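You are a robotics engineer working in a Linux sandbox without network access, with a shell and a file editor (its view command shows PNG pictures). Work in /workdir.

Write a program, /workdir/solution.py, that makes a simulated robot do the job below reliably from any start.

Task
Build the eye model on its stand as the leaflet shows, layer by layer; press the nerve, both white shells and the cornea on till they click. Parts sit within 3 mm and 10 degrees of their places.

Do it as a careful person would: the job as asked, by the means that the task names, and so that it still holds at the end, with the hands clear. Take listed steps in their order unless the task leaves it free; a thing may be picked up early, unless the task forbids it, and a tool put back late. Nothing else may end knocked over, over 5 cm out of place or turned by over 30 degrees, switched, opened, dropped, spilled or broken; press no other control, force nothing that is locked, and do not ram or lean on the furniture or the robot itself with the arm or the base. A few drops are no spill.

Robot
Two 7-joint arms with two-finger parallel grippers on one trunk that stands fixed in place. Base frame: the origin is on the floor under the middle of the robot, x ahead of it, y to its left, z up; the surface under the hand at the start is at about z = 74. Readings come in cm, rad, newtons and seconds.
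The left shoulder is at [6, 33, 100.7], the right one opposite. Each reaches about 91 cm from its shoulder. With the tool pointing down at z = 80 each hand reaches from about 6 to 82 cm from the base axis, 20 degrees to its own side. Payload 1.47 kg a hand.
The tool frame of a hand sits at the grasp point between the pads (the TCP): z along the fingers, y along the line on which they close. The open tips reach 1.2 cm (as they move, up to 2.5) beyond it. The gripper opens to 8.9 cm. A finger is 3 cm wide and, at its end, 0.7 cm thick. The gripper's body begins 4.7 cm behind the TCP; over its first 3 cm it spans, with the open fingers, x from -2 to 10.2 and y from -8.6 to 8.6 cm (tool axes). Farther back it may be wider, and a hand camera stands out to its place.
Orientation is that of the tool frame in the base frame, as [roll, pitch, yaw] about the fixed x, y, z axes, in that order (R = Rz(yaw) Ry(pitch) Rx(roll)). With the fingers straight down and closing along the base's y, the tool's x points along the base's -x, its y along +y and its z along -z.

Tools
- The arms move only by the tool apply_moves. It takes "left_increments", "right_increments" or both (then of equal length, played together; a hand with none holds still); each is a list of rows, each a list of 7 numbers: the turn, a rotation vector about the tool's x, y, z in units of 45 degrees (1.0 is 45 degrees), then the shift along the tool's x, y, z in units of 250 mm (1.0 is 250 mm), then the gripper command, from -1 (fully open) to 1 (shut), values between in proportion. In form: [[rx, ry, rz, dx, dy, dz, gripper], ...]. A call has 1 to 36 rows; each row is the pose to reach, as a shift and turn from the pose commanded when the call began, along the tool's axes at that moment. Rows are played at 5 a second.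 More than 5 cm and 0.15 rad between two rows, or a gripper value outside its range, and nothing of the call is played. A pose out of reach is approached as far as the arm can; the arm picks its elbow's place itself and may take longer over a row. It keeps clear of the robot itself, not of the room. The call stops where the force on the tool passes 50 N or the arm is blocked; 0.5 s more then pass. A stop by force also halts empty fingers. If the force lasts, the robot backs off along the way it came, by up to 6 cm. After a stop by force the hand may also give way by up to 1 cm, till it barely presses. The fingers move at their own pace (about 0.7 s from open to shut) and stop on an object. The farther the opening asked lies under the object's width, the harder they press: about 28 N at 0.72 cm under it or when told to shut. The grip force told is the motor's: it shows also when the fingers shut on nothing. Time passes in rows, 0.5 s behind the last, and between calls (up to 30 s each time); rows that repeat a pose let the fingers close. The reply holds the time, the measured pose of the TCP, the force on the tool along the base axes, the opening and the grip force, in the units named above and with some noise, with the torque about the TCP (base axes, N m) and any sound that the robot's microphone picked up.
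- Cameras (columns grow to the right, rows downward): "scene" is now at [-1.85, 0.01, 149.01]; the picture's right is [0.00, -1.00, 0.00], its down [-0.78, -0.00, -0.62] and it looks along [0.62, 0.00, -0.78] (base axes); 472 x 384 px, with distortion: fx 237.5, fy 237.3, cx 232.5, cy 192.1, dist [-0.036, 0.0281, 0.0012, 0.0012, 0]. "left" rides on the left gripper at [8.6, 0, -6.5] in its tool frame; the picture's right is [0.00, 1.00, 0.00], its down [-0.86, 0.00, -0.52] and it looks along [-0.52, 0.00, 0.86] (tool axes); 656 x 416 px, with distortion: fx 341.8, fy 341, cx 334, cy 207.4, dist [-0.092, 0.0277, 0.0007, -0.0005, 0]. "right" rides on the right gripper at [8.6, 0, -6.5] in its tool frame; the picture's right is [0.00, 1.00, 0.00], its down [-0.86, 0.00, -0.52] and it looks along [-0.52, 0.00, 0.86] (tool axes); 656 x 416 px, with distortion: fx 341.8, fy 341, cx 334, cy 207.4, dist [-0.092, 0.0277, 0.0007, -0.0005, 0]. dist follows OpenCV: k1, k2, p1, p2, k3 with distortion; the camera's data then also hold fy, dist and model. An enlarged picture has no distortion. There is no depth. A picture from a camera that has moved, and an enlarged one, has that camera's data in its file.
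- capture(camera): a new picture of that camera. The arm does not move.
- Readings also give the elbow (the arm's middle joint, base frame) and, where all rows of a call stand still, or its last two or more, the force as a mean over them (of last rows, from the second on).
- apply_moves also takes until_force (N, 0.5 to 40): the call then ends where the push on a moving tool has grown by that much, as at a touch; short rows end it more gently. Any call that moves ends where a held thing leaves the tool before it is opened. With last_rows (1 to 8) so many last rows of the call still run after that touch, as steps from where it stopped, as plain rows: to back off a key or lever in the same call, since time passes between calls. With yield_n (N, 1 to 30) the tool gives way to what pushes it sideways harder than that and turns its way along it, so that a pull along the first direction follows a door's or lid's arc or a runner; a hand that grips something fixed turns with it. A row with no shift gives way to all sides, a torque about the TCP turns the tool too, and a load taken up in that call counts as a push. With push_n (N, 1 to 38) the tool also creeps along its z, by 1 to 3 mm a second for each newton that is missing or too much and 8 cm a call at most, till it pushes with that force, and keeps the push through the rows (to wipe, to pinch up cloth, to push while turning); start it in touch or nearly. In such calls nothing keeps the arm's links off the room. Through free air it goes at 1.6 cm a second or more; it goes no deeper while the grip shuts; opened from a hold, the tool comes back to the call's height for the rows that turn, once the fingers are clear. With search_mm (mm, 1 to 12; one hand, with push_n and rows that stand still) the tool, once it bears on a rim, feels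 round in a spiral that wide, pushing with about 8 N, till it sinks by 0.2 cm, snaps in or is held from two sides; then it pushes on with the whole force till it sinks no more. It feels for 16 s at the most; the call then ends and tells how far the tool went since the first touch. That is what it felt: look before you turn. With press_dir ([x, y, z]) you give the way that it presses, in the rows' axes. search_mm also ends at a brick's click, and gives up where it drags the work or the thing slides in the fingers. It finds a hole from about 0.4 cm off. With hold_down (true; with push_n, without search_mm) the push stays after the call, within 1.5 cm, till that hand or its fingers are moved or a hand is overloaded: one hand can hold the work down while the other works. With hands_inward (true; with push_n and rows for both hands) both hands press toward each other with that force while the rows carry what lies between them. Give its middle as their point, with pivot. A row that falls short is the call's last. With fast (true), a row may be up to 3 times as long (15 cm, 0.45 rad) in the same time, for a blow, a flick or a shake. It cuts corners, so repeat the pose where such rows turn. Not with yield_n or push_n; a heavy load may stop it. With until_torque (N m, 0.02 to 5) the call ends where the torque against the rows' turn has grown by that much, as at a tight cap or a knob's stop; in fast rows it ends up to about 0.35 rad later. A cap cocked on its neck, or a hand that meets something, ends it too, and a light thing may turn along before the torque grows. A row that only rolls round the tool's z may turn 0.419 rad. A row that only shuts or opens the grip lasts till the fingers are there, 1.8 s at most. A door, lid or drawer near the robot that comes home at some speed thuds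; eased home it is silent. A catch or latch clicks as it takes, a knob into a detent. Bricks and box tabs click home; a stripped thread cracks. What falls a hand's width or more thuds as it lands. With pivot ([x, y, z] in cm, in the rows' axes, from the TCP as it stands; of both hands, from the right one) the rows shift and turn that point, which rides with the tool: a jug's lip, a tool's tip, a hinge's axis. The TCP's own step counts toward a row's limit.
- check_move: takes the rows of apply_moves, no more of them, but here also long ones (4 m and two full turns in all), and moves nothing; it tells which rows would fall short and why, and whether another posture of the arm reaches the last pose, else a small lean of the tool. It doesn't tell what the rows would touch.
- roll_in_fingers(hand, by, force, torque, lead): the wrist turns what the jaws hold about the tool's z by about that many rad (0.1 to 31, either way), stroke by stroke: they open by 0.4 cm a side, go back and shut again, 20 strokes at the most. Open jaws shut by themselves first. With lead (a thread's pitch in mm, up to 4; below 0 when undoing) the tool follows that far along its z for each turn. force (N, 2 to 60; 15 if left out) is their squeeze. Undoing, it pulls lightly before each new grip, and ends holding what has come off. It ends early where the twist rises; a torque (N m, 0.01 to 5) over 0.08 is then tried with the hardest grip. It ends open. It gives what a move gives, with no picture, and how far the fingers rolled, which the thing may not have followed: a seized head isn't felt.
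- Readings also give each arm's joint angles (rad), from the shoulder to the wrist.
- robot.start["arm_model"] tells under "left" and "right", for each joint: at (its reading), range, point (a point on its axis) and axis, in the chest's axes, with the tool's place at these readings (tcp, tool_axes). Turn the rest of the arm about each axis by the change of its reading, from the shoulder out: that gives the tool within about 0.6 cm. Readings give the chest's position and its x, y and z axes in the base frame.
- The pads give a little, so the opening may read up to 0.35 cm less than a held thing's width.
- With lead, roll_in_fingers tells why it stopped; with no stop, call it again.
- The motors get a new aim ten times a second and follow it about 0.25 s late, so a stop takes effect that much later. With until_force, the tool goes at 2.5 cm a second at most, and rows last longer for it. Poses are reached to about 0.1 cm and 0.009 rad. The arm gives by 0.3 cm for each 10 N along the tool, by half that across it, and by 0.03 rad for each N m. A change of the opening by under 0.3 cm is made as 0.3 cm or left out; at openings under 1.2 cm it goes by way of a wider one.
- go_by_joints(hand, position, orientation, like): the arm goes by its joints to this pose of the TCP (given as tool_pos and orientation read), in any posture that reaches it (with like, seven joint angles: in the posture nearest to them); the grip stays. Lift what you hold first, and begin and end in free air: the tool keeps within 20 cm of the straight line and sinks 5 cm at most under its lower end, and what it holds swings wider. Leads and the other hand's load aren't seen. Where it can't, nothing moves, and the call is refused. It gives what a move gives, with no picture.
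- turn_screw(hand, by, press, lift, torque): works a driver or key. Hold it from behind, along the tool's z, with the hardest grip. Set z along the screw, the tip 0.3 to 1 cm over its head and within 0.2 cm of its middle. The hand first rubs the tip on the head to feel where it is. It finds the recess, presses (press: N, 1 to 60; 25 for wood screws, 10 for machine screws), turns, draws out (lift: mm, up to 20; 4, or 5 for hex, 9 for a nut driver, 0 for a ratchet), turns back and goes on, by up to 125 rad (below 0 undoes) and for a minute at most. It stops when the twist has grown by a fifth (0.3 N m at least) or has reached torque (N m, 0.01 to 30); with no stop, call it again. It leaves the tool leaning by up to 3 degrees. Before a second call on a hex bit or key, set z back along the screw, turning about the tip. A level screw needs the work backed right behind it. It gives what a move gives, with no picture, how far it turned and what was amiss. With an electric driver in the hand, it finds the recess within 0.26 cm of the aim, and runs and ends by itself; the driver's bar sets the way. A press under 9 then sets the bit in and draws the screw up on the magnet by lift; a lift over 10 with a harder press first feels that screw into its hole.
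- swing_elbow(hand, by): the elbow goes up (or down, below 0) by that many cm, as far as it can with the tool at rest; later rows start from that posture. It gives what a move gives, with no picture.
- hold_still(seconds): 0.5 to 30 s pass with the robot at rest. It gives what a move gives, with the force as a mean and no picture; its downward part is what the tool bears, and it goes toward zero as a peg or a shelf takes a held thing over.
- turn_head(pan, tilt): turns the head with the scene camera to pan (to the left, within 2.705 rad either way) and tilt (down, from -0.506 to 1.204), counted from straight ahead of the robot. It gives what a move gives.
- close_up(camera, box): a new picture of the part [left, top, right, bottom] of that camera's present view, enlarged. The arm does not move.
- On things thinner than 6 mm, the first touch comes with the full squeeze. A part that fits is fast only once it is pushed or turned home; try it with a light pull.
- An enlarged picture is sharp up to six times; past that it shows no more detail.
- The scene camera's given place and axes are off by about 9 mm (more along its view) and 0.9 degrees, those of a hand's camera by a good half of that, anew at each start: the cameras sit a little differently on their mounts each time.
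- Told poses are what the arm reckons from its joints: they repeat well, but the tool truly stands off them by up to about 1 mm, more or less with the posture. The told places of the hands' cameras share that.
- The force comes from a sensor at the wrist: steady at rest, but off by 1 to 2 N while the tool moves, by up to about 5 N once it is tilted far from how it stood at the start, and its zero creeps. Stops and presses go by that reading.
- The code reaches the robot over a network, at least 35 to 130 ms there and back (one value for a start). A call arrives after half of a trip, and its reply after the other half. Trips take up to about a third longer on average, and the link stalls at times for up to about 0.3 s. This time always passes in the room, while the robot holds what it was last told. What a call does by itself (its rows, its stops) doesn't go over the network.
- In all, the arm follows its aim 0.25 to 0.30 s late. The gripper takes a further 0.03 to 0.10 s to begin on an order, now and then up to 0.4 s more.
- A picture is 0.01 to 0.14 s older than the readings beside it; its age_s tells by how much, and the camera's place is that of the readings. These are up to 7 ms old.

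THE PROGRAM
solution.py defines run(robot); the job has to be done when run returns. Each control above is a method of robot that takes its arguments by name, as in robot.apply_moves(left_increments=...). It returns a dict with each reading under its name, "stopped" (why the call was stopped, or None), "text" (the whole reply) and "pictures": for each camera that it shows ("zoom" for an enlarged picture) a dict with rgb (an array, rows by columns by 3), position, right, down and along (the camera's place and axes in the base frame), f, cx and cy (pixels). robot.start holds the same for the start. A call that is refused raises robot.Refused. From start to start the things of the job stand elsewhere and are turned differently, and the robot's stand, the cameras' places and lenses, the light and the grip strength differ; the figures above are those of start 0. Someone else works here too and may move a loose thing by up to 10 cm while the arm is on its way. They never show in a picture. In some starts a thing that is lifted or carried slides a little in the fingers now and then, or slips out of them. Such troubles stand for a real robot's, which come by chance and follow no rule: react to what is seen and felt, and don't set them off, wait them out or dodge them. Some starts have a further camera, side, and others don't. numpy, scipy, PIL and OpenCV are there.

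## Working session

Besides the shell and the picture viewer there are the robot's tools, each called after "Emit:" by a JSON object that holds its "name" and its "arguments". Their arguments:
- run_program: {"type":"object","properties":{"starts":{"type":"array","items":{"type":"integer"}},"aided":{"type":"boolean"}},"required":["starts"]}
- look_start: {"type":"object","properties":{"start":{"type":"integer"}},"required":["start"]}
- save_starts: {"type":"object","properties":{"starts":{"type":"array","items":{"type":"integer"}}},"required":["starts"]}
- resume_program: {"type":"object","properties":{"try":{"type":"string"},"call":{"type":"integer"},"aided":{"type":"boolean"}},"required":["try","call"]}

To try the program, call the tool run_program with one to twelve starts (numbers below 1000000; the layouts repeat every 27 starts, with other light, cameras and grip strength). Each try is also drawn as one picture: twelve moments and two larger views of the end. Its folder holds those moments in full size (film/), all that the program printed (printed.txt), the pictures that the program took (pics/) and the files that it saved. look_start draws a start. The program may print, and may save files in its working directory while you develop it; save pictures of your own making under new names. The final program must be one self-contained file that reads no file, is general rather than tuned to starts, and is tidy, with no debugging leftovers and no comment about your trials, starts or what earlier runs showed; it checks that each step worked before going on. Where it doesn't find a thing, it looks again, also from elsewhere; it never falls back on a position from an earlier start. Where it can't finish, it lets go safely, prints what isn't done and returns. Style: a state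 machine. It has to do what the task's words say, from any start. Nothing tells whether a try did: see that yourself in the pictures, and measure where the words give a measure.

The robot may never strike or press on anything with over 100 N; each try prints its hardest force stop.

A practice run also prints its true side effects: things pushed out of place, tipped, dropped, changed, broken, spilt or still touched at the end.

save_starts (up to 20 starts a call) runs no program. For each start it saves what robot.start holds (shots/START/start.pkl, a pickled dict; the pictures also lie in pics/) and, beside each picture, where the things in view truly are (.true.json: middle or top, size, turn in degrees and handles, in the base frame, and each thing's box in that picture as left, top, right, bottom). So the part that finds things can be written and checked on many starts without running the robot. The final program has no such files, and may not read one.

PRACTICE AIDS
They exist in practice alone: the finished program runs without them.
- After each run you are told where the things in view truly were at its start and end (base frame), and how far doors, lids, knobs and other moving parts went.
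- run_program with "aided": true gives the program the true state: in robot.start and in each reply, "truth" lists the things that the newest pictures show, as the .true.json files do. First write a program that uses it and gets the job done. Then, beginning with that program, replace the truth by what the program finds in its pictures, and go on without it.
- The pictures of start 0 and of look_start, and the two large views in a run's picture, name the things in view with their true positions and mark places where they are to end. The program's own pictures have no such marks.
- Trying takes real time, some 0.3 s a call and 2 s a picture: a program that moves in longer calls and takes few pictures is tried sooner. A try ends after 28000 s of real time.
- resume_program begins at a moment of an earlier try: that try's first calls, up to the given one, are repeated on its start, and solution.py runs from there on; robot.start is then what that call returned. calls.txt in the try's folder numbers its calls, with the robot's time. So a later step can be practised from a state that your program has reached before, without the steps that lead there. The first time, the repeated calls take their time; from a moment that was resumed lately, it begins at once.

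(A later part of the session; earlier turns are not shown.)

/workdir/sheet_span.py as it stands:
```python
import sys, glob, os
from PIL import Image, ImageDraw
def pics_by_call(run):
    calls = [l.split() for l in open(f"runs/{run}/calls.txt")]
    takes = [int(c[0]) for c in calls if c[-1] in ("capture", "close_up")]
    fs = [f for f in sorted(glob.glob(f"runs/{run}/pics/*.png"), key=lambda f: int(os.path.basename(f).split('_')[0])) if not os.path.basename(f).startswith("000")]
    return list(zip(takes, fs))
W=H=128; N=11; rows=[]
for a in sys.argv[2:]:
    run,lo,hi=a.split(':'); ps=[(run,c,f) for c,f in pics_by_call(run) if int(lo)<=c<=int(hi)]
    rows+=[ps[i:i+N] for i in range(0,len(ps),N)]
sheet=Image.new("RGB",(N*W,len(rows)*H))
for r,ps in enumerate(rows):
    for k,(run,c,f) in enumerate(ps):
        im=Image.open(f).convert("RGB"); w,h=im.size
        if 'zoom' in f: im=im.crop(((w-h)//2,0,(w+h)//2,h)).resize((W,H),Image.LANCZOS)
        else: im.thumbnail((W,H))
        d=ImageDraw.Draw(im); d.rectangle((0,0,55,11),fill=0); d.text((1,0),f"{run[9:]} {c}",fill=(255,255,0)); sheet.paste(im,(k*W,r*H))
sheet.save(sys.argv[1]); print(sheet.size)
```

```bash
cd /workdir; python sheet_span.py /tmp/s.png 049_start2024:0:100 049_start2024:349:422 049_start2024:481:600; sed -n '480,600p' runs/049_start2024/calls.txt | awk '{printf "%s:%s:%s ", $1,$2,$NF}'; echo; cat src/60_job.py
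```

```text
(1408, 1024)
480:606.8:close_up 481:606.9:close_up 482:607.1:check_move 483:609.3:apply_moves 484:609.5:close_up 485:609.6:close_up 486:613.3:check_move 487:616.3:apply_moves 488:617.5:go_by_joints 489:617.6:check_move 490:620.1:apply_moves 491:620.2:close_up 492:620.4:check_move 493:622.6:apply_moves 494:622.7:close_up 495:624.3:check_move 496:624.4:check_move 497:626.0:apply_moves 498:626.1:close_up 499:626.3:check_move 500:627.9:apply_moves 501:628.0:close_up 502:628.2:check_move 503:630.4:apply_moves 504:630.6:close_up 505:632.2:check_move 506:632.3:check_move 507:633.8:apply_moves 508:633.9:close_up 509:634.1:check_move 510:635.1:apply_moves 511:635.2:close_up 512:635.4:check_move 513:637.6:apply_moves 514:637.7:close_up 515:639.4:check_move 516:639.5:check_move 517:641.9:apply_moves 518:642.1:close_up 519:642.2:check_move 520:643.7:apply_moves 521:643.8:close_up 522:644.0:check_move 523:646.2:apply_moves 524:646.4:close_up 525:648.1:check_move 526:648.2:check_move 527:649.9:apply_moves 528:650.0:close_up 529:650.2:check_move 530:651.8:apply_moves 531:651.9:close_up 532:652.1:check_move 533:654.3:apply_moves 534:654.5:close_up 535:656.2:check_move 536:656.3:check_move 537:658.3:apply_moves 538:658.5:close_up 539:658.6:check_move 540:660.5:apply_moves 541:660.6:close_up 542:660.8:check_move 543:663.0:apply_moves 544:663.2:close_up 545:664.9:check_move 546:665.0:check_move 547:666.8:apply_moves 548:667.0:close_up 549:667.1:check_move 550:668.8:apply_moves 551:668.9:close_up 552:669.0:check_move 553:671.3:apply_moves 554:671.4:close_up 555:673.1:check_move 556:673.2:check_move 557:674.9:apply_moves 558:675.0:close_up 559:675.2:check_move 560:676.8:apply_moves 561:677.0:close_up 562:677.1:check_move 563:679.4:apply_moves 564:679.5:close_up 565:681.1:check_move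 566:681.2:check_move 567:682.9:apply_moves 568:683.0:close_up 569:683.2:check_move 570:684.8:apply_moves 571:685.0:close_up 572:685.1:check_move 573:687.4:apply_moves 574:687.5:close_up 575:689.2:check_move 576:689.3:check_move 577:691.2:apply_moves 578:691.3:close_up 579:691.5:check_move 580:693.3:apply_moves 581:693.5:close_up 582:693.6:check_move 583:695.9:apply_moves 584:696.0:close_up 585:697.8:check_move 586:697.9:check_move 587:700.5:apply_moves 588:700.7:close_up 589:700.8:check_move 590:703.5:apply_moves 591:704.7:go_by_joints 
# ---------------------------------------------------------------- the job

PATIENCE = 10  # how often a state may be entered for one part
FIRMEST = 47.5  # newtons
# Where the left camera surveys the table from (x, y, z, lean); the last ones only when something is missing.
VANTAGES = ((44, 27, 108, -15), (50, 10, 106, -5), (36, 4, 106, -20), (40, 44, 108, -10))


class Job:
    """The state machine. Each state is a method that does one step and returns the next state."""

    def __init__(self, robot):
        self.link, self.scene = Link(robot), Scene()
        self.hands = [Hand(self.link, side) for side in HANDS]
        self.hand = self.hands[0]
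        self.views, self.goal, self.obstacle, self.presses, self.deeper = [], None, None, 0, 0.0
        self.visits, self.turns = collections.Counter(), collections.Counter()

    def run(self):
        state = self.begin
        while state and self.visits[self.scene.done, state.__name__] < PATIENCE:
            self.visits[self.scene.done, state.__name__] += 1
            log('>', state.__name__, self.hand.side)  #dev
            try:
                state = state()
            except Slipped:
                state = self.recover
            except (Stuck, self.link.robot.Refused) as e:
                log('STUCK', repr(e)[:200], self.hand.stopped)  #dev
                state = self.regroup
        self.finish()

    @property
    def part(self):
        return self.obstacle or PARTS[self.scene.done]

    @property
    def other_hand(self):
        return self.hands[self.hand is self.hands[0]]

    def tries(self, state):
        return self.visits[self.scene.done, state.__name__]

    def best_hand(self):
        """The cost and the hand to take the part with: the nearer, unless it keeps failing or has it much harder."""
        scene, centre = self.scene, self.scene.loose[self.part.name].centre

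        def effort(hand):
            return grasp_cost(scene, hand, self.part) + 10 * max(self.turns[scene.done, hand] - 1, 0), hand

        near, far = sorted(self.hands, key=lambda hand: norm(hand.shoulder - centre))
        margin = 3 + 0.6 * (norm(far.shoulder - centre) - norm(near.shoulder - centre))
        first = effort(near)
        second = effort(far) if first[0] > margin else first
        return second if second[0] < first[0] - margin else first

    # ---- moving

    def travel(self, goal, opening=None, hand=None):
        """Takes the hand to the goal by a free way; tells whether there was one."""
        hand = hand or self.hand
        if not hand.held:
            hand.asked = min(WIDEST if opening is None else opening, WIDEST)
        for way in itertools.islice(routes(self.scene, hand, goal), 2):
            if hand.reaches(*way):
                arrived = hand.go(*way)
                if hand.stopped:
                    raise Stuck
                return arrived or hand.go(goal)
            log('no reach', goal.at, len(way), hand.joints)  #dev
        return False

    def park(self, hand, tidy=False):
        """Takes the hand out of the way. There its arm is set straight again if the elbow has wandered."""
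        goal = Pose((38, 45 * hand.sign, 100), tool_axes(50 * hand.sign))
        if not hand.is_at(goal) and not self.travel(goal, hand=hand):
            hand.go(raised(hand, hand.pose, max(self.scene.table + 24 - hand.pose.at[2], 0)))
            tidy = True
        if tidy or abs(hand.joints[2]) > 0.45 or abs(hand.joints[4]) > 1:
            hand.go_by_joints(goal)

    def use(self, hand):
        if hand is not self.hand or abs(hand.joints[2]) > 0.8:
            self.park(self.hand)
        self.hand = hand

    def let_go(self):
        hand = self.hand
        self.scene.loose[self.part.name], hand.held = hand.pose @ hand.held, None
        hand.set_fingers(self.part.width + 0.65)
        hand.withdraw(raised(hand, hand.pose, 4.0))

    def put_down(self):
        hand = self.hand
        for _, pose in itertools.islice(put_downs(self.scene, hand, self.part), 12):
            if hand.reaches(pose) and self.travel(raised(hand, pose, 2.0)):
                hand.go(pose, step=0.25, until_force=4)
                log('put down', _, (hand.pose @ hand.held).centre, (hand.pose @ hand.held).axis, 'drop', (hand.pose @ hand.held).lowest() - self.scene.table, hand.pose.at - pose.at, pose.axes[:, 2], hand.joints)  #dev
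                return self.let_go()
        raise Stuck

    # ---- measuring

    def look_at(self, *bodies):
        """Enlarged pictures from two sides of the first body; a list of them for each body."""
        rounds = []
        for _ in range(2):
            eyes = [views[0].eye for views in rounds]
            poses = lookouts(self.scene, self.hand, bodies[0], eyes)
            if any(self.travel(pose) for _, pose in itertools.islice(poses, 4)):
                rounds.append([self.hand.zoom(body, 1.8) for body in bodies])
        if not rounds:
            raise Stuck
        return [list(views) for views in zip(*rounds)]

    def overview(self, hand):
        """Wide pictures of the hand's side of the table."""
        views, again = [], self.tries(self.survey)
        for x, y, z, lean in VANTAGES[:2 if again < 2 else 4]:
            axes = tool_axes(10 * again * hand.sign, lean)
            if self.travel(Pose(vec(x, y * hand.sign, z) - axes @ CAMERA.at, axes), hand=hand):
                views.append(hand.look())
        self.park(hand)
        if views and hand.camera.white is None:
            calibrate_roughly(hand.camera, views)
            hand.camera.white = table_colour(views, self.scene.table)
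        return views

    def calibrate(self, hand, wide_views):
        """Finds the camera's mount from its pictures of the fingers and the stand, and so the table's height."""
        self.use(hand)
        stand = self.scene.on_stand("stand")
        views, = self.look_at(stand)
        stand = search(stand, views, 1.5, 0)
        if stand.support > 0.5:
            views += [view for view in wide_views if share_in_view(stand, view) > 0.9 and fit(stand, [view]).support > 0.5]
            stand = calibrate(hand.camera, [*wide_views, hand.look()], Body("stand", stand.centre), views)
            self.scene.foot = stand.at_height(0)
            self.scene.table, hand.camera.calibrated = self.scene.foot[2], True
        log('calibrated', hand.camera.mount.at, len(views), error(stand))  #dev

    def measure_held(self):
        """Finds how the part lies in the fingers. It counts as having slid only if the picture clearly says so.
        Its distance from the camera shows poorly, so that is changed only as far as a slide shows sideways too."""
        hand, others = self.hand, self.scene.others()
        view = hand.zoom(hand.pose @ hand.held, 1.0)
        guess = hand.pose @ hand.held
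        still = fit(guess, [view], others, FINE[3:], (0.1, 3))
        found = search(guess, [view], 0.8, 30, others)
        if max(found.support, still.support) < 0.5:
            found = search(guess, [view], 1.2, 100, others)
        if found.support < max(still.support + 0.15, 0.55):
            found = still if still.support > 0.7 else guess
        ray, shift = unit(guess.centre - view.eye), found.centre - guess.centre
        along = shift @ ray
        trusted = max(1.5 * norm(shift - along * ray), abs(along) - 0.45)
        centre = found.centre - ray * (along - np.clip(along, -trusted, trusted))
        hand.held = hand.pose.inverse() @ Body(found.name, centre, found.axis)
        log('held', hand.held.centre, hand.held.axis, 'along', along, found.support, still.support, hand.opening)  #dev

    def measure_seat(self):
        """The part in its seat, centred on its guide as the camera shows that now."""
        scene, hand = self.scene, self.hand
        guide = scene.guide(self.part)
        view = hand.zoom(guide, 0.8)
        found = search(guide, [view], 0.4, 0, [*scene.others(guide.name), hand.pose @ hand.held])
        ray = found.centre - view.eye
        shift = view.eye + ray * (guide.centre - view.eye)[2] / ray[2] - guide.centre
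        log('guide', guide.name, shift, found.centre - guide.centre, found.support)  #dev
        sound = found.support > 0.55 and norm(shift) < 0.3
        return Body(self.part.name, scene.seat(self.part).centre + shift * sound)

    def aim(self, seat):
        """Corrects the goal for how the part lies in the fingers now."""
        held = self.hand.held
        axes = swing(self.goal.axes @ held.axis, UP) @ self.goal.axes
        self.goal = Pose(seat.centre - axes @ held.centre, axes)

    # ---- states: finding

    def begin(self):
        for hand in self.hands:
            hand.go_by_joints(Pose((40, 30 * hand.sign, 103), tool_axes(25 * hand.sign)))
        return self.survey

    def survey(self):
        """Looks over the whole table and finds everything anew."""
        scene = self.scene
        overviews = {hand: self.overview(hand) for hand in (self.hand, self.other_hand)}
        views = [view for own in overviews.values() for view in own]
        if not views or not scene.find_model(views):
            return self.survey
        scene.boards, scene.loose = find_boards(views, scene.table, scene.foot), {}
        scene.chart(views)
        for hand, own in overviews.items():
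            if own and not hand.camera.calibrated:
                self.calibrate(hand, own)
        if not all(hand.camera.calibrated for hand in self.hands):
            return self.survey
        scene.find_parts(views, [part.name for part in PARTS[scene.done:] if not (self.hand.held and part is self.part)])
        scene.chart(views)
        log('boards', *[vec(*pose.at, heading(pose.axes[:, 0])) for pose, _ in scene.boards])  #dev
        return self.carry if self.hand.held else self.review

    def review(self):
        """After trouble, a part that lies loose on top of the model has to pass again."""
        scene, self.obstacle = self.scene, None
        body = scene.loose.get(self.part.name)
        if body is None or scene.is_on_model(body) or PARTS[scene.done - 1].clicks:
            return self.choose
        scene.done -= 1
        return self.verify

    def choose(self):
        """Turns to the next part, or first to a neighbour that leaves the fingers no room beside it."""
        scene, self.obstacle = self.scene, None
        if scene.done == len(PARTS):
            return None
        if self.part.name not in scene.loose:
            return self.survey
        cost, hand = self.best_hand()
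        self.obstacle = blocker(scene, hand, self.part, cost)
        self.use(self.best_hand()[1] if self.obstacle else hand)
        self.turns[scene.done, self.hand] += 1
        log('chosen', self.part.name, cost)  #dev
        return self.inspect

    def inspect(self):
        """Measures the part from close by."""
        scene, guess = self.scene, self.scene.loose[self.part.name]
        self.views, = self.look_at(guess)
        others = scene.others(guess.name)
        body = search(Body(guess.name, guess.centre) if guess.name in REVERSIBLE else guess, self.views, 1.5, 180, others)
        if norm(body.centre - guess.centre) > 1 or body.support < 0.7:
            body = max(body, search(Body(body.name, body.centre), self.views, 1.5, 180, others), key=lambda one: one.merit)
        body = right_way_up(body, self.views, others)
        log('inspect', body.name, body.axis, body.support, scene.credit(body, self.views), error(body))  #dev
        twin = Body("front shell", body.centre)
        mistaken = body.name == "back shell" and search(twin, self.views, 1.5, 180).merit > body.merit
        if mistaken or body.support < 0.5 or scene.credit(body, self.views) < 0.25:
            scene.doubts.append(guess)
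            return self.survey
        scene.loose[body.name] = body
        return self.verify if norm(body.centre - scene.seat(self.part).centre) < 0.5 else self.pick

    # ---- states: taking

    def pick(self):
        """Takes the part, after a last look that it still lies there. From the model it is drawn with a light pull."""
        part, scene, hand = self.part, self.scene, self.hand
        body = scene.loose[part.name]
        for _, pose, opening in itertools.islice(grasps(scene, hand, part, body), 12):
            hover = raised(hand, pose, 3.5)
            if hand.reaches(hover, pose) and self.travel(hover, opening + 1):
                break
        else:
            raise Stuck
        log('grasp', _, (pose.inverse() @ body).centre, (pose.inverse() @ body).axis, pose.axes[:, 2], hand.winding(pose)[0], opening, hand.joints)  #dev
        view, others = hand.zoom(body, 0.8), scene.others(body.name)
        still = fit(body, [view], others, slack=(0.15, 3))
        log('still', still.centre - body.centre, still.support)  #dev
        aside = norm(np.cross(still.centre - body.centre, unit(body.centre - view.eye)))
        if still.support < 0.6 * body.support or aside > 0.3:
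            return self.inspect
        now = fit(body, [*self.views, view], others, slack=(0.3, 5))
        pose, hand.asked = pose.shifted(now.centre - body.centre), opening
        hand.go(raised(hand, pose, 1.5))
        rest = hand.force
        if part.thin and abs(now.axis[2]) > 0.98 and now.lowest() < scene.table + BOARD[2] + 0.4:
            # Flat on the table or a board, it gives the pads enough rim only if the fingertips come right down.
            hand.go(pose.shifted(-UP * 0.7), step=0.15, until_force=4)
            if hand.stopped:
                now = now.placed(Pose(UP * ((hand.pose @ finger_points(part.width))[:, 2].min() - now.lowest())))
        else:
            hand.go(pose.shifted(-UP * self.deeper), step=0.3, until_force=6)
        hand.set_fingers(part.width - 1.0)
        log('shut', hand.pose.at - pose.at, hand.opening, hand._read('finger_force'), hand.force - rest)  #dev
        excess = hand.opening - part.width + 0.1
        if abs(excess) > 0.5:
            self.deeper = np.clip(self.deeper + (0.15 if excess < 0 else -0.1), -0.2, 0.3)
            hand.set_fingers(opening)
            hand.withdraw(hover)
            return self.inspect
        hand.held = hand.pose.inverse() @ now
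        del scene.loose[part.name]
        if scene.is_on_model(body) and hand.meets_a_hold(rest):
            self.link.clicked = part.clicks
            self.let_go()
            return self.verify
        hand.go(raised(hand, pose, 2.5), step=1.5)
        return self.carry

    def carry(self):
        """Brings the part over the model, if it is held well enough for that."""
        part, scene, hand = self.part, self.scene, self.hand
        self.measure_held()
        for cost, self.goal in itertools.islice(placements(scene, hand, part, hand.held), 0 if self.obstacle else 8):
            affordable = cost < scene.relay_cost + 5 * self.tries(self.carry)
            if affordable and hand.reaches(self.goal) and self.travel(viewpoint(scene, hand, part, self.goal)):
                log('place', cost, release_height(scene, part, self.goal), self.goal.axes[:, 2], hand.winding(self.goal)[0], hand.pose.at - self.goal.at, hand.joints)  #dev
                return self.align
        return self.relay

    def relay(self):
        """Puts the part on the table, turned so that it can be taken better."""
        self.put_down()
        self.scene.relay_cost += 0 if self.obstacle else 8
        return self.choose

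    # ---- states: placing

    def align(self):
        """Centres the part over its seat, measuring both the model and the part in the fingers."""
        part, scene, hand = self.part, self.scene, self.hand
        self.measure_held()
        if not scene.track_model([hand.zoom(scene.model(), 0.5)], [hand.pose @ hand.held]):
            return self.relocate
        seat = self.measure_seat()
        self.aim(seat)
        if norm(level(hand.pose.at - self.goal.at)) > 1:
            hand.go(raised(hand, self.goal, 3.5))
            self.measure_held()
            self.aim(seat)
        hand.go(self.goal.shifted(UP * (1.7 + release_height(scene, part, self.goal))), step=1.0, until_force=8)
        self.measure_held()
        self.aim(seat)
        height = release_height(scene, part, self.goal)
        self.goal = self.goal.shifted(UP * height)
        if height > part.drop + 0.3 * self.tries(self.align) or not hand.go(self.goal.shifted(UP * 1.3), step=1.0):
            log('replan', height)  #dev
            hand.go(raised(hand, hand.pose, 3.0))
            return self.carry
        return self.lower

    def relocate(self):
        """Looks round for a model that isn't where it was. If it stays unseen, the part is put down before a new survey."""
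        scene, hand, views = self.scene, self.hand, []
        start, back = hand.pose, -unit(level(hand.pose.axes[:, 0]))
        for aside in (7, -5):
            pose = raised(hand, start.shifted(back * aside), 4.0)
            if hand.reaches(pose) and self.travel(pose):
                views.append(hand.look())
        if views and self.tries(self.relocate) < 3 and scene.find_model(views):
            return self.carry
        scene.shun(scene.model(), 10)
        self.put_down()
        return self.survey

    def lower(self):
        """Lowers the part into its seat. One that clicks is steered home by its chamfers, or feels for its hole."""
        part, hand = self.part, self.hand
        rest, self.link.clicked, self.presses = hand.force, False, 0
        aimed = (self.goal @ hand.held).centre[2]

        def too_high():
            return (hand.pose @ hand.held).centre[2] - aimed

        if hand.go(self.goal.shifted(UP * 0.6), step=0.2, until_force=5):
            hand.go(self.goal, step=0.15, until_force=5)
        log('lowered', hand.pose.at - self.goal.at, hand.force - rest, bool(hand.stopped))  #dev
        if too_high() > 0.3:
            self.measure_held()
        if part.clicks or too_high() > 0.25:
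            hand.bear_down(12 if part.clicks else 4, rest, too_high() + 0.25)
        if too_high() > 0.45:
            hand.feel_for_hole()
            log('felt', hand.pose.at - self.goal.at, hand.force - rest)  #dev
            hand.bear_down(0, rest, 0)
        if too_high() > 0.45 and self.tries(self.lower) < 3:
            hand.withdraw(raised(hand, self.goal, 3.5))
            return self.carry
        log('seated', hand.pose.at - self.goal.at, too_high(), self.link.clicked)  #dev
        state = self.press if part.clicks and not self.link.clicked and too_high() < 0.45 else self.verify
        self.let_go()
        return state

    def verify(self):
        """Looks at how the part sits. It is then passed, pressed or taken off again."""
        part, scene = self.part, self.scene
        self.views, model_views = self.look_at(scene.seat(part), scene.model())
        if not scene.track_model(model_views, [scene.seat(part)]):
            return self.survey
        seat, others = scene.seat(part), scene.others(part.name)
        body = scene.loose[part.name] = search(seat, self.views, 0.8, 30, others)
        credit = scene.credit(body, self.views)
        log('verify', body.name, body.centre - seat.centre, body.tilt(), body.support, credit, error(body))  #dev
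        if self.link.clicked and part.clicks and norm(body.centre - seat.centre) < 0.8:
            return self.accept
        if credit < 0.55:
            askew = search(seat, self.views, 2.0, 180, others)
            if scene.credit(askew, self.views) > credit + 0.12:
                body = scene.loose[part.name] = askew
            log('askew', askew.centre - seat.centre, askew.tilt(), scene.credit(askew, self.views))  #dev
        if scene.credit(body, self.views) < 0.3:
            return self.survey
        if part.name in ("iris", "cornea"):
            body = scene.loose[part.name] = right_way_up(body, self.views, others)
        misfit = max(norm(body.centre - seat.centre) / 0.3, body.tilt() / 10)
        if not part.clicks and misfit < (1.1 if self.presses else 0.8):
            return self.accept
        return self.press if misfit < 3 and self.presses < 2 else self.pick

    def press(self):
        """Presses a part on till it clicks, or settles one that only lies in place with a light push."""
        part, scene = self.part, self.scene
        costs = {hand: next(pressings(scene, hand, part), (np.inf,))[0] + 6 * (hand is not self.hand) for hand in self.hands}
        self.use(min(costs, key=costs.get))
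        hand, floor = self.hand, scene.seat(part).at_height(part.press_at)[2]
        clear = max(scene.seat(part).at_height(part.shape.height)[2] - floor, 0) + 3.0
        for _, pose in itertools.islice(pressings(scene, hand, part), 6):
            if self.travel(raised(hand, pose, clear), part.press_opening):
                break
        else:
            raise Stuck
        foot = scene.foot
        if not scene.track_model([hand.zoom(scene.model(), 0.5)], [scene.seat(part)]):
            return self.verify
        pose = pose.shifted(scene.foot - foot)
        hand.go(pose.shifted(UP * 1.3), step=1.5)
        rest, self.presses = hand.force, self.presses + 1
        hand.go(pose.shifted(-UP * 0.2), step=0.2, until_force=3)
        log('touch', hand.pose.at - pose.at, pose.axes[:, 2])  #dev
        too_high = hand.pose.at[2] - pose.at[2]
        hand.bear_down(FIRMEST if part.clicks and too_high < 0.6 else 6, rest, too_high + 0.6)
        log('pressed', hand.pose.at - pose.at, self.link.clicked)  #dev
        hand.withdraw(raised(hand, pose, clear))
        return self.verify

    def accept(self):
        del self.scene.loose[self.part.name]
        self.scene.done, self.scene.relay_cost = self.scene.done + 1, RELAY_COST
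        self.link.clicked, self.presses, self.deeper = False, 0, 0.0
        return self.choose

    # ---- states: trouble

    def recover(self):
        """After a slip the part is looked for on the model if it fell over that, else all over the table."""
        hand = self.hand
        lost, hand.held = hand.pose @ hand.held, None
        log('SLIPPED', lost.centre, hand.opening)  #dev
        hand.withdraw(raised(hand, hand.pose, 3.0))
        return self.verify if self.scene.is_on_model(lost) and not self.obstacle else self.survey

    def regroup(self):
        """Lifts the hand clear, sets its arm straight and looks anew, less sure of where the part lies."""
        if self.part.name in self.scene.loose:
            self.scene.doubts.append(self.scene.loose[self.part.name])
        self.turns[self.scene.done, self.hand] += 2
        self.hand.withdraw(raised(self.hand, self.hand.pose, 3.0))
        self.park(self.hand, tidy=True)
        return self.survey

    def finish(self):
        """Puts down what is still held, clears the hands and tells what isn't done."""
        faults = [f"the {part.name} isn't in place" for part in PARTS[self.scene.done:]]
        for self.hand in (self.hand, self.other_hand):
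            try:
                if self.hand.held:
                    self.put_down()
                self.park(self.hand)
            except (Slipped, Stuck, self.link.robot.Refused):
                faults.append(f"the {self.hand.side} hand couldn't be cleared")
        print("Not done: " + "; ".join(faults) + "." if faults else "The eye model is built.")


def run(robot):
    Job(robot).run()
```

View /tmp/s.png

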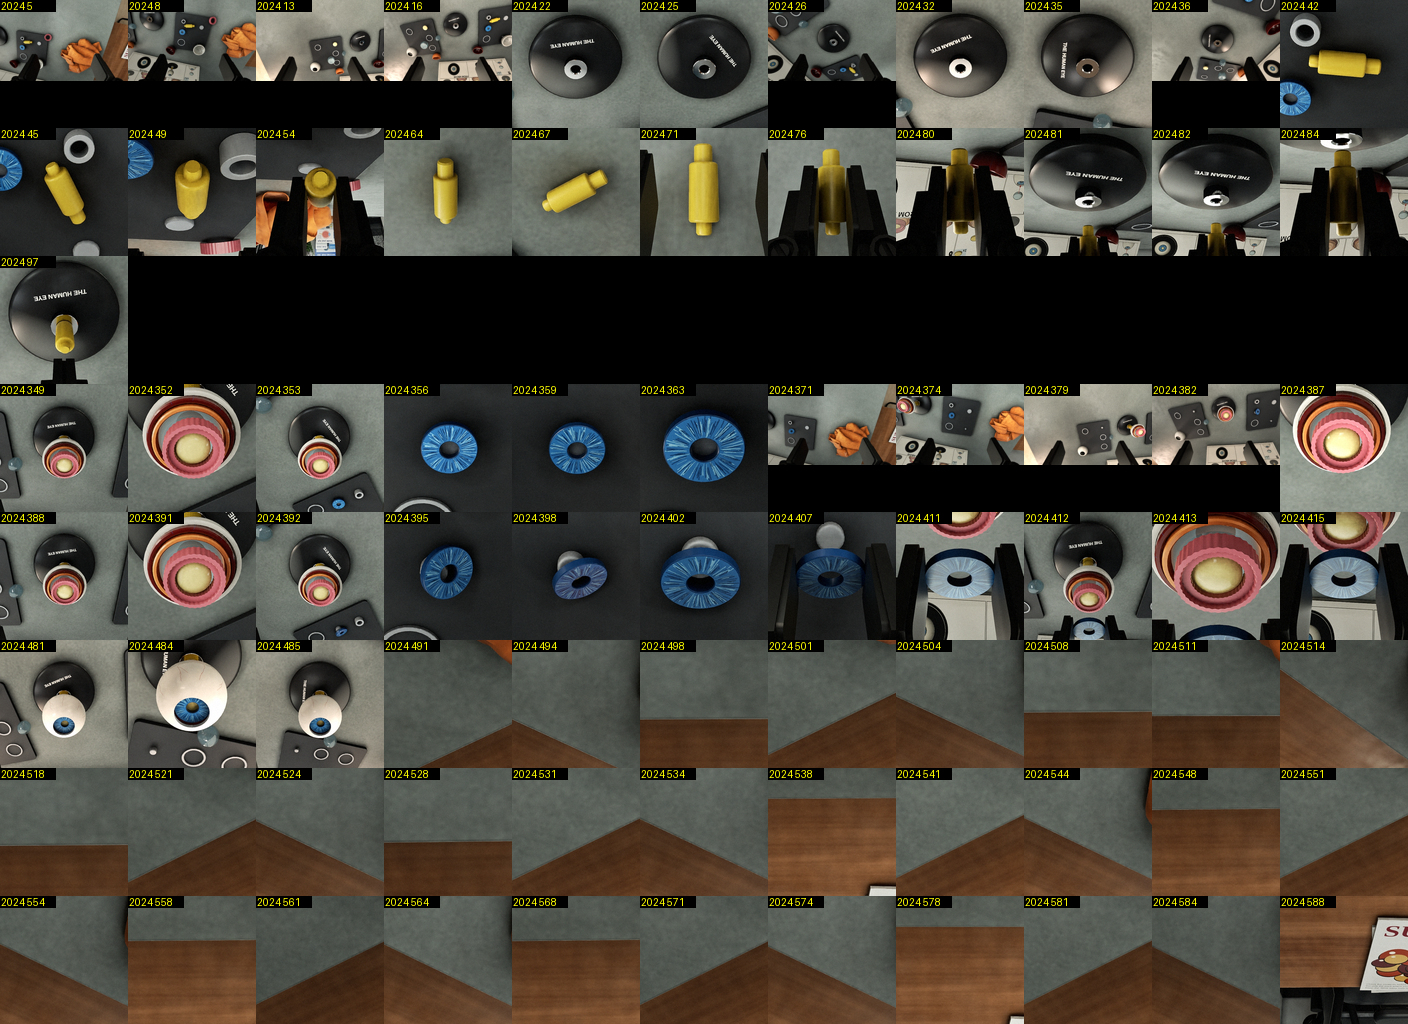

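```bash
cd /workdir; cat src/32_fit.py src/34_survey.py
```

```text
# ---------------------------------------------------------------- measuring things in pictures

FINE = (0.25, 0.2, 0.15, 0.1, 0.08, 0.08)

# Edges of the wide-open fingers, as pairs of end points; the other finger is their mirror image.
FINGER_EDGES = np.array([
    [(-1.512, 4.46, -2.4), (-1.512, 4.46, 0.8)],
    [(-1.2, 4.53, 1.2), (1.1, 4.53, 1.2)],
    [(1.6, 5.14, -0.2), (1.6, 5.14, 0.9)],
    [(1.513, 4.75, 1.037), (1.513, 5.0, 1.037)],
    [(0.87, 5.77, -2.6), (0.87, 5.77, -1.0)]])


def finger_edges():
    points, tangents = [], []
    for start, end in np.concatenate([FINGER_EDGES, FINGER_EDGES * (1, -1, 1)]):
        count = int(norm(end - start) / 0.08)
        points.append(np.linspace(start, end, count))
        tangents.append(np.tile(unit(end - start), (count, 1)))
    return np.vstack(points), np.vstack(tangents)


def seen_edges(body, view, others):
    points, tangents, tinted = body.edges(view.eye, body.shape.spacing)
    seen = view.shows(points)
    for other in others:
        if norm(np.cross(other.centre - view.eye, unit(body.centre - view.eye))) < body.shape.reach + other.shape.reach:
            seen &= ~other.hides(points, view.eye, 0.04)
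    return points[seen], tangents[seen], tinted[seen]


def share_seen(body, view, others=()):
    """How much of the body's edges the picture shows past the fingers and the other bodies."""
    return len(seen_edges(body, view, others)[0]) / len(body.edges(view.eye, body.shape.spacing)[0])


def fit(body, views, others=(), reaches=FINE, slack=(1.0, 30.0)):
    """Moves the body till its edges lie on those of the pictures. The slack (cm, degrees) says how far
    the first guess may be off. The result tells how much of its edges was found (support, 0 to 1)."""
    guess, drifts = body, np.zeros((len(views), 3))
    unsure = [0.0001 * norm(view.eye - body.centre) ** 2 if len(views) > 1 else 1e-4 for view in views]
    prior = 1 / np.repeat([slack[0], np.radians(slack[1]), *unsure], 3) ** 2
    for reach in reaches:
        normal = np.diag(prior)
        wish = prior * np.concatenate([guess.centre - body.centre, np.cross(body.axis, guess.axis), -drifts.ravel()])
        found = []
        for k, view in enumerate(views):
            points, tangents, tinted = seen_edges(body, view, others)
            if len(points) < 8:
                continue
            across, miss, clearness = view.find_edges(points + drifts[k], tangents, tinted, reach)
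            noise = max(0.02, 0.4 * view.pixel_at(body.centre))
            slopes = np.zeros((len(points), len(prior)))
            slopes[:, :6] = np.hstack([across, np.cross(points - body.centre, across)])
            slopes[:, 6 + 3 * k:9 + 3 * k] = across
            weighted = slopes.T * clearness / (1 + (miss / max(reach / 4, noise)) ** 2) / (2 * noise) ** 2
            normal += weighted @ slopes
            wish += weighted @ miss
            found.append(clearness * np.exp(-0.5 * (miss / (1.5 * noise)) ** 2))
        step = np.linalg.solve(normal, wish)
        body = Body(body.name, body.centre + step[:3], rotation(step[3:6]) @ body.axis)
        drifts += step[6:].reshape(-1, 3)
    found = np.concatenate(found or [[0.0]])
    body.support, body.merit = float(found.mean()), float((found - 0.3).sum())
    return body


def share_in_view(body, view):
    return float(view.shows(facing_grid(view, body.centre, 0.7 * body.shape.reach, 0.35 * body.shape.reach)[0]).mean())


def facing_grid(view, centre, half, cell):
    """A square of points round the centre that faces the camera, and its two axes."""
    axes = frame_on(unit(view.eye - centre))[:, :2].T
    steps = np.arange(-round(half / cell), round(half / cell) + 1) * cell
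    return centre + grid(steps, steps) @ axes, axes


class Patch:
    """A piece of a picture round a point, turned to face the camera, in which a shape is searched."""

    TURNS = 24

    def __init__(self, view, name, near, leeway):
        shape = SHAPES[name]
        self.name, self.near, self.eye, self.templates = name, near, view.eye, {}
        self.towards, self.cell = unit(view.eye - near), 0.045 + shape.radius / 70
        points, self.axes = facing_grid(view, near, shape.reach * 1.25 + leeway + 0.2, self.cell)
        image = cv2.resize(view.sample(cv2.resize(points, None, fx=2, fy=2)), points.shape[:2], interpolation=cv2.INTER_AREA)
        maps = np.where(view.shows(points), self._edge_maps(np.log(image), name in GLASS) - 0.3, 0)
        self.span, self.middle = int(leeway / self.cell), len(points) // 2
        self.windows = sliding_window_view(maps.astype(np.float32), (2 * self.span + 1,) * 2, axis=(1, 2))

    def _edge_maps(self, image, with_tint):
        """For each direction, how near each pixel is to an edge across it; then the same for tint that ends there."""
        rows, columns = np.gradient(cv2.GaussianBlur(image, (0, 0), 0.7), axis=(0, 1))
        turns = np.arange(self.TURNS) * 2 * np.pi / self.TURNS
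        slopes = [(rows * np.cos(a) + columns * np.sin(a), columns * np.cos(a) - rows * np.sin(a)) for a in turns]
        rises = [np.linalg.norm(across, axis=2) - 1.3 * np.linalg.norm(along, axis=2)
                 for across, along in slopes[:self.TURNS // 2]] * 2
        if with_tint:
            rises += [-across @ GLASS_TINT - 1.3 * np.abs(along @ GLASS_TINT) for across, along in slopes]
        rises = np.maximum(rises, 0).astype(np.float32) ** 2
        return np.array([cv2.GaussianBlur(rise / (rise + 0.04 ** 2), (0, 0), 0.7) for rise in rises])

    def _template(self, polar):
        if polar not in self.templates:
            axis = self.towards * np.cos(np.radians(polar)) + self.axes[0] * np.sin(np.radians(polar))
            points, tangents, tinted = Body(self.name, self.near, axis).edges(self.eye, 2.5 * self.cell)
            nearness = norm(self.eye - self.near) / ((self.eye - points) @ self.towards)
            self.templates[polar] = ((points - self.near) @ self.axes.T @ (1, 1j) * nearness / self.cell,
                                     np.angle(np.cross(tangents, points - self.eye) @ self.axes.T @ (1, 1j)), tinted)
        return self.templates[polar]

    def match(self, axis):
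        """The best score of the shape with this axis, and a point on the ray through its middle."""
        spots, normals, tinted = self._template(3 * round(angle(axis, self.towards) / 3))
        spin = np.angle(self.axes @ axis @ (1, 1j))
        spots = spots * np.exp(1j * spin) + (self.middle - self.span + 0.5) * (1 + 1j)
        kinds = np.round((normals + spin) * self.TURNS / (2 * np.pi)).astype(int) % self.TURNS + self.TURNS * tinted
        score = self.windows[kinds, spots.real.astype(int), spots.imag.astype(int)].sum(0)
        best = np.unravel_index(score.argmax(), score.shape)
        return score[best], self.near + (np.array(best) - self.span) * self.cell @ self.axes


def directions_near(axis, degrees, step=9.0):
    axes, found = frame_on(axis), []
    for polar in np.radians(np.arange(0, degrees + 0.1, step)):
        spins = np.linspace(0, 2 * np.pi, int(360 / step * np.sin(polar)) + 2)[:-1]
        found += [axes @ vec(np.sin(polar) * np.cos(a), np.sin(polar) * np.sin(a), np.cos(polar)) for a in spins]
    return found


def search(guess, views, leeway, degrees, others=()):
    """The pose that explains the pictures best, among all shifts and tilts round the guess."""
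    views = [view for view in views if share_in_view(guess, view) > (0.35 if len(views) > 1 else 0.05)]
    patches = [Patch(view, guess.name, guess.centre, leeway) for view in views]

    def ranked(axes):
        results = []
        for axis in axes:
            normal, wish, total = np.eye(3) * 0.005, guess.centre * 0.005, 0
            for patch in patches:
                score, point = patch.match(axis)
                ray = unit(point - patch.eye)
                off_ray = np.eye(3) - np.outer(ray, ray)
                normal, wish, total = normal + off_ray, wish + off_ray @ point, total + score
            results.append((total, Body(guess.name, np.linalg.solve(normal, wish), axis)))
        return [body for _, body in sorted(results, key=lambda result: -result[0])]

    def best_fit(starts):
        fits = [fit(body, views, others, (0.15, 0.15, 0.12, 0.1, 0.08), (0.4, 8 if degrees else 0.1)) for body in starts]
        return max(fits, key=lambda body: body.merit - abs(body.merit) * angle(body.axis, guess.axis) / (4 * degrees + 9))

    tilted = []
    for body in ranked(directions_near(guess.axis, min(degrees, 90) if guess.name in REVERSIBLE else degrees)):
        apart = all(angle(body.axis, other.axis) > 14 for other in tilted)
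        turned_over = body.tilt() > 140 and all(other.tilt() <= 140 for other in tilted)
        if degrees and (len(tilted) < 3 and apart or turned_over):
            tilted.append(body)
    best = best_fit([guess, *ranked([guess.axis]), *(ranked(directions_near(body.axis, 6, 3))[0] for body in tilted)])
    if 0.3 < best.support < 0.75:  # it may have settled on neighbouring edges
        best = best_fit(best.placed(Pose(0.17 * way)) for way in (0 * X, X, Y, -X, -Y))
    if best.name in REVERSIBLE and best.axis @ guess.axis < 0:
        best.axis = -best.axis
    if best.name == "vitreous" and all((view.eye - best.centre) @ best.axis < 2 for view in views):
        # With its flat top out of sight it is a plain ball: either it lies on that top, or it is held as before.
        best = turned(best, -UP if degrees == 180 else guess.axis, views, others)
    return best


def glint(body, view):
    """How much the brightest small spot near the body's middle stands out."""
    points = facing_grid(view, body.centre, 0.9, 0.03)[0]
    spots = cv2.morphologyEx(np.log(view.sample(points)).mean(2), cv2.MORPH_TOPHAT, np.ones((11, 11)))
    return spots[np.linalg.norm(points - body.centre, axis=2) < 0.6].max()


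def streaked_side_up(iris, views, others):
    """The iris with its axis out of its front, which is streaked where the back is plain."""
    view = max(views, key=lambda one: abs(unit(one.eye - iris.centre) @ iris.axis) * share_seen(iris, one, others))
    face = iris.axis * np.sign((view.eye - iris.centre) @ iris.axis)
    spins = np.arange(0.7, 1.2, 0.06)[:, None] * np.exp(2j * np.pi * np.arange(120) / 120)
    points = np.dstack([spins.real, spins.imag, np.full(spins.shape, iris.shape.height / 2)]) @ frame_on(face).T
    shade = np.log(view.sample(iris.centre + points)).mean((0, 2))
    streaked = np.median(np.abs(2 * shade - np.roll(shade, 3) - np.roll(shade, -3))) > 0.045
    iris = copy.copy(iris)
    iris.axis = face if streaked else -face
    return iris


def turned(body, axis, views, others=()):
    """A glass part with this axis instead, and with about the same outline."""
    return fit(Body(body.name, body.centre + GLASS[body.name] * (body.axis - axis), axis), views, others, slack=(0.4, 1))


def right_way_up(body, views, others):
    """Some parts have much the same outline either way up. But from close by only the upright
    vitreous body shows the rim of its flat top, and only the cornea's dome mirrors the lamps."""
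    if body.name == "iris":
        return streaked_side_up(body, views, others)
    if body.name == "vitreous":
        ball = turned(body, -UP, views, others)
        return ball if ball.support > body.support + 0.08 else body
    if body.name == "cornea" and abs(body.axis[2]) > 0.72:
        dome_down, dome_up = sorted((body, turned(body, -body.axis, views, others)), key=lambda one: one.axis[2])
        return dome_up if np.mean([glint(dome_up, view) for view in views]) > 0.19 else dome_down
    return body


def calibrate(camera, finger_views, body=None, body_views=(), reaches=FINE):
    """Finds the camera's mount from the fingers and from a body that stood still for several views."""
    fingers = finger_edges()
    prior = 1 / np.concatenate([[0.6] * 3, [0.015] * 3, [1.0] * 3, [0.005] * 3, [0.012] * 3 * len(body_views)]) ** 2
    for reach in reaches:
        normal, wish = np.diag(prior), np.zeros(len(prior))
        wish[:6] = prior[:6] * np.concatenate([CAMERA.at - camera.mount.at, rotvec(CAMERA.axes @ camera.mount.axes.T)])
        for k, view in enumerate([*body_views, *finger_views]):
            on_body = k < len(body_views)
            if on_body:
                points, tangents, _ = seen_edges(body, view, ())
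            else:
                points, tangents = view.tool @ fingers[0], fingers[1] @ view.tool.axes.T
            if len(points) < 8:
                continue
            across, miss, clearness = view.find_edges(points, tangents, False, reach)
            slopes = np.zeros((len(points), len(prior)))
            slopes[:, :6] = -np.hstack([across @ view.tool.axes, np.cross(points - view.eye, across) @ view.tool.axes])
            if on_body:
                slopes[:, 6:12] = np.hstack([across, np.cross(points - body.centre, across)])
                slopes[:, 12 + 3 * k:15 + 3 * k] = across
            weighted = slopes.T * clearness ** 2 / (1 + (miss / max(reach / 5, 0.015)) ** 2) / 0.03 ** 2
            normal += weighted @ slopes
            wish += weighted @ miss
        step = np.linalg.solve(normal, wish)
        camera.mount = Pose(camera.mount.at + step[:3], rotation(step[3:6]) @ camera.mount.axes)
        if body_views:
            body = Body(body.name, body.centre + step[6:9], body.axis)
    return body


def calibrate_roughly(camera, views):
    """Tries all small shifts of the camera for the one that puts the fingers on edges of the pictures."""
    points, tangents = finger_edges()
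    across = unit(np.cross(tangents, points - CAMERA.at)) * 0.06
    camera.mount = CAMERA
    for cell in (0.12, 0.04):
        steps = np.arange(-12, 13) * cell if cell > 0.1 else np.arange(-3, 4) * cell
        shifts = grid(steps, steps, steps * 1.2).reshape(-1, 3) @ CAMERA.axes.T
        spots, score = points[::4] - shifts[:, None], 0
        for view in views:
            one, other = (view.sample(view.tool @ (spots + side * across[::4])) for side in (1, -1))
            score = score + np.tanh(2 * np.abs(np.log(one / other).mean(2))).sum(1)
        camera.mount = camera.mount.shifted(shifts[score.argmax()])
    calibrate(camera, views, reaches=(0.2, 0.15, 0.12, 0.1))


# ---------------------------------------------------------------- finding things on the table

CELL = 0.25
MAP = grid(np.arange(25, 100, CELL), np.arange(-65, 65, CELL))

# Ranges of log(red / green), log(green / blue) and log brightness, each relative to the bare table.
WHITE, CLEAR = ((-0.09, 0.18), (-0.07, 0.14), (-0.2, 9)), ((-0.28, 0.01), (-0.19, 0.04), (-0.35, 9))
COLOURS = {
    "stand": ((-0.1, 0.15), (-0.2, 0.1), (-9, -0.7)),
    "nerve": ((-0.05, 0.33), (0.45, 9), (-1.2, 9)),
    "back shell": WHITE,
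    "choroid": ((0.25, 9), (-0.15, 0.2), (-9, -0.65)),
    "retina": ((0.35, 9), (0.28, 9), (-1.6, 9)),
    "vitreous": CLEAR,
    "lens": ((-0.08, 0.22), (-0.06, 0.45), (0.1, 9)),
    "ring": ((0.25, 9), (-0.3, 0.1), (-0.9, 9)),
    "iris": ((-9, -0.2), (-9, -0.12), (-1.5, 9)),
    "front shell": WHITE,
    "cornea": CLEAR,
    "board": ((-0.12, 0.1), (-0.16, 0.05), (-9, -0.32)),
}

BOARD = vec(9.5, 8.5, 0.8)  # half length, half width, thickness
# What stands on the left and on the right board: place, outer radius, inner radius and height.
FIXTURES = (
    ((4.9, 4.2, 0.4, 0, 0.6), (-4.75, 4.2, 1.05, 0, 0.8), (-6.2, -4.5, 0.88, 0.5, 1.1), (-1.0, -4.5, 0.8, 0, 0.8),
     (4.95, -4.5, 1.97, 1.65, 0.25)),
    ((5.5, 4.5, 1.87, 1.55, 0.25), (-0.55, 4.5, 1.74, 1.4, 0.25), (-6.2, 4.5, 0.5, 0, 0.8), (-5.5, -4.5, 1.64, 1.35, 0.25)))


def map_points(z):
    return np.dstack([MAP, np.full(MAP.shape[:2], z)])


def map_index(points):
    index = np.round((points[..., :2] - MAP[0, 0]) / CELL).astype(int)
    return tuple(np.moveaxis(np.clip(index, 0, np.array(MAP.shape[:2]) - 1), -1, 0))


def disc(radius):
    return cv2.getStructuringElement(cv2.MORPH_ELLIPSE, (2 * int(radius / CELL) + 1,) * 2)


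def inside(area):
    """How far each place of the map lies within the area."""
    return CELL * cv2.distanceTransform(area.astype(np.uint8), cv2.DIST_L2, 5)


def distances(point):
    return np.linalg.norm(MAP - point[:2], axis=2)


def table_colour(views, table):
    """The log colour of the near part of the table, most of which is bare."""
    points, near = map_points(table), (MAP[..., 0] < 65) & (np.abs(MAP[..., 1]) < 40)
    return np.median(np.log(np.vstack([view.sample(points)[view.shows(points) & near] for view in views])), 0)


def hues(view, points):
    colour = np.log(view.sample(points)) - view.camera.white
    return colour @ np.array([[1, 0, 1 / 3], [-1, 1, 1 / 3], [0, -1, 1 / 3]])


def from_above(view, z):
    """The map as the view shows it if all lay at height z: its hues, where it is covered, and where it is bare
    table. That is what is smooth and can be flooded from the near side without crossing an edge."""
    z = round(z, 1)
    if z not in view.maps:
        points = map_points(z)
        covered = view.shows(points, 0.25) & (np.linalg.norm(points - view.eye, axis=2) < 2.2 * (view.eye[2] - z))
        hue = cv2.GaussianBlur(hues(view, points).astype(np.float32), (0, 0), 0.6)
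        slope = np.linalg.norm(np.stack(np.gradient(hue, axis=(0, 1))), axis=(0, 3))
        smooth = covered & (slope < 0.045) & (np.abs(hue[..., :2]).max(2) < 0.13) & (hue[..., 2] > -0.6)
        _, labels, stats, _ = cv2.connectedComponentsWithStats(
            cv2.morphologyEx(smooth.astype(np.uint8), cv2.MORPH_OPEN, disc(0.5)), connectivity=4)
        near = np.unique(labels[MAP[..., 0] < view.eye[0] + 6])
        table = [k for k in near if k and stats[k, 4] * CELL ** 2 > 30 and hue[labels == k, 2].mean() > -0.35]
        view.maps[z] = hue, covered, np.isin(labels, table)
    return view.maps[z]


def likeness(name, hue):
    low, high = np.array(COLOURS[name], np.float32).T
    return np.clip(0.5 + np.minimum(hue - low, high - hue) / (0.06, 0.06, 0.25), 0, 1).prod(-1)


def colour_map(name, views, z):
    """For each place of the map, the share of the views covering it that show this colour."""
    maps = [from_above(view, z) for view in views]
    count = sum(covered.astype(np.float32) for _, covered, _ in maps)
    total = sum(likeness(name, hue) * (covered & ~bare) for hue, covered, bare in maps)
    return (total / np.maximum(count, 1)).astype(np.float32)


def bare_map(views, z):
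    return np.any([from_above(view, z)[2] for view in views], 0)


def candidates(name, views, table, likely=1.0):
    """Places where a blot has the colour and the size of the part, best first."""
    shape, z = SHAPES[name], table + (1.2 if name == "stand" else 2.0)
    alike = colour_map(name, views, z)
    radius = max(shape.radius, 1.2)
    inner, outer = (cv2.filter2D(alike, -1, disc(r).astype(np.float32)) for r in (radius, shape.reach + 2))
    score = inner / disc(radius).sum() - (outer - inner) / (disc(shape.reach + 2).sum() - disc(radius).sum())
    score *= likely
    found = []
    while len(found) < 7 and score.max() > 0.12:
        place = MAP[np.unravel_index(score.argmax(), score.shape)]
        found.append(vec(*place, z))
        score[distances(place) < shape.reach + 1] = 0
    return found


def fit_board(pose, views):
    """Moves the board till its outline lies on edges of the pictures."""
    for reach in (1.5, 1.2, 0.9, 0.6, 0.4, 0.3):
        normal, wish = np.diag([1.0, 1.0, 100.0]), np.zeros(3)
        for view, (k, sign) in itertools.product(views, itertools.product((0, 1), (1, -1))):
            out, along = sign * pose.axes[:, k], pose.axes[:, 1 - k]
            middle = pose.at + out * BOARD[k]
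            middle -= UP * BOARD[2] * ((view.eye - middle) @ out > 0)
            points = middle + np.linspace(-0.9, 0.9, 21)[:, None] * along * BOARD[1 - k]
            points = points[view.shows(points, 0.3)]
            if len(points):
                across, miss, clearness = view.find_edges(points, np.tile(along, (len(points), 1)), False, reach)
                slopes = np.column_stack([across[:, :2], np.cross(points - pose.at, across)[:, 2]])
                weighted = slopes.T * clearness / (1 + (3 * miss / reach) ** 2) / 0.3 ** 2
                normal, wish = normal + weighted @ slopes, wish + weighted @ miss
        step = np.linalg.solve(normal, wish)
        pose = Pose(pose.at + level(step), rotation(UP * step[2]) @ pose.axes)
    return pose


def find_boards(views, table, foot):
    """The dark boards on either side of the stand's foot, each as its pose and its fixtures."""
    dark = colour_map("board", views, table + 0.6)
    steps = grid(*[np.arange(-56, 57) * CELL] * 2)
    yaws, scores = np.arange(-42, 43, 3), []
    for yaw in yaws:
        out = (np.abs(steps @ turn(UP, yaw)[:2, :2]) - BOARD[:2]).max(2)
        band = -np.sign(out) * np.clip(1.5 - np.abs(out), 0, 1)
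        pattern = band / np.abs(band).sum() + 0.4 * (out < 0) / (out < 0).sum()
        scores.append(cv2.filter2D(dark, -1, pattern.astype(np.float32)))
    scores, boards = np.array(scores), []
    while len(boards) < 2 and scores.max() > 0.33:
        k, *index = np.unravel_index(scores.argmax(), scores.shape)
        place = vec(*MAP[tuple(index)], table + BOARD[2])
        scores[:, distances(place) < 16] = 0
        boards.append((fit_board(Pose(place, turn(UP, yaws[k])), views), FIXTURES[int(place[1] < foot[1])]))
    return boards


def heights_of_the_rest(bare, from_kit):
    """How high things are taken to be where the map shows neither table nor kit, as two maps. What hides all
    behind it, as the leaflet does, rises steeply. What has table behind it is low, or a shadow if next to the kit."""
    known = cv2.morphologyEx((bare | (from_kit < 1)).astype(np.uint8), cv2.MORPH_CLOSE, disc(1.5)) > 0
    last = np.where(known, MAP[..., 0], 0).max(0).astype(np.float32)
    last = np.maximum(cv2.morphologyEx(last[None], cv2.MORPH_CLOSE, np.ones((1, int(10 / CELL) | 1)))[0], 50)
    tall, low = MAP[..., 0] > last, ~known & (from_kit > 3.5) & (MAP[..., 0] > 42)
    return np.minimum(2.75 * inside(tall), 27), np.minimum(2.75 * inside(low), 7.5)
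```

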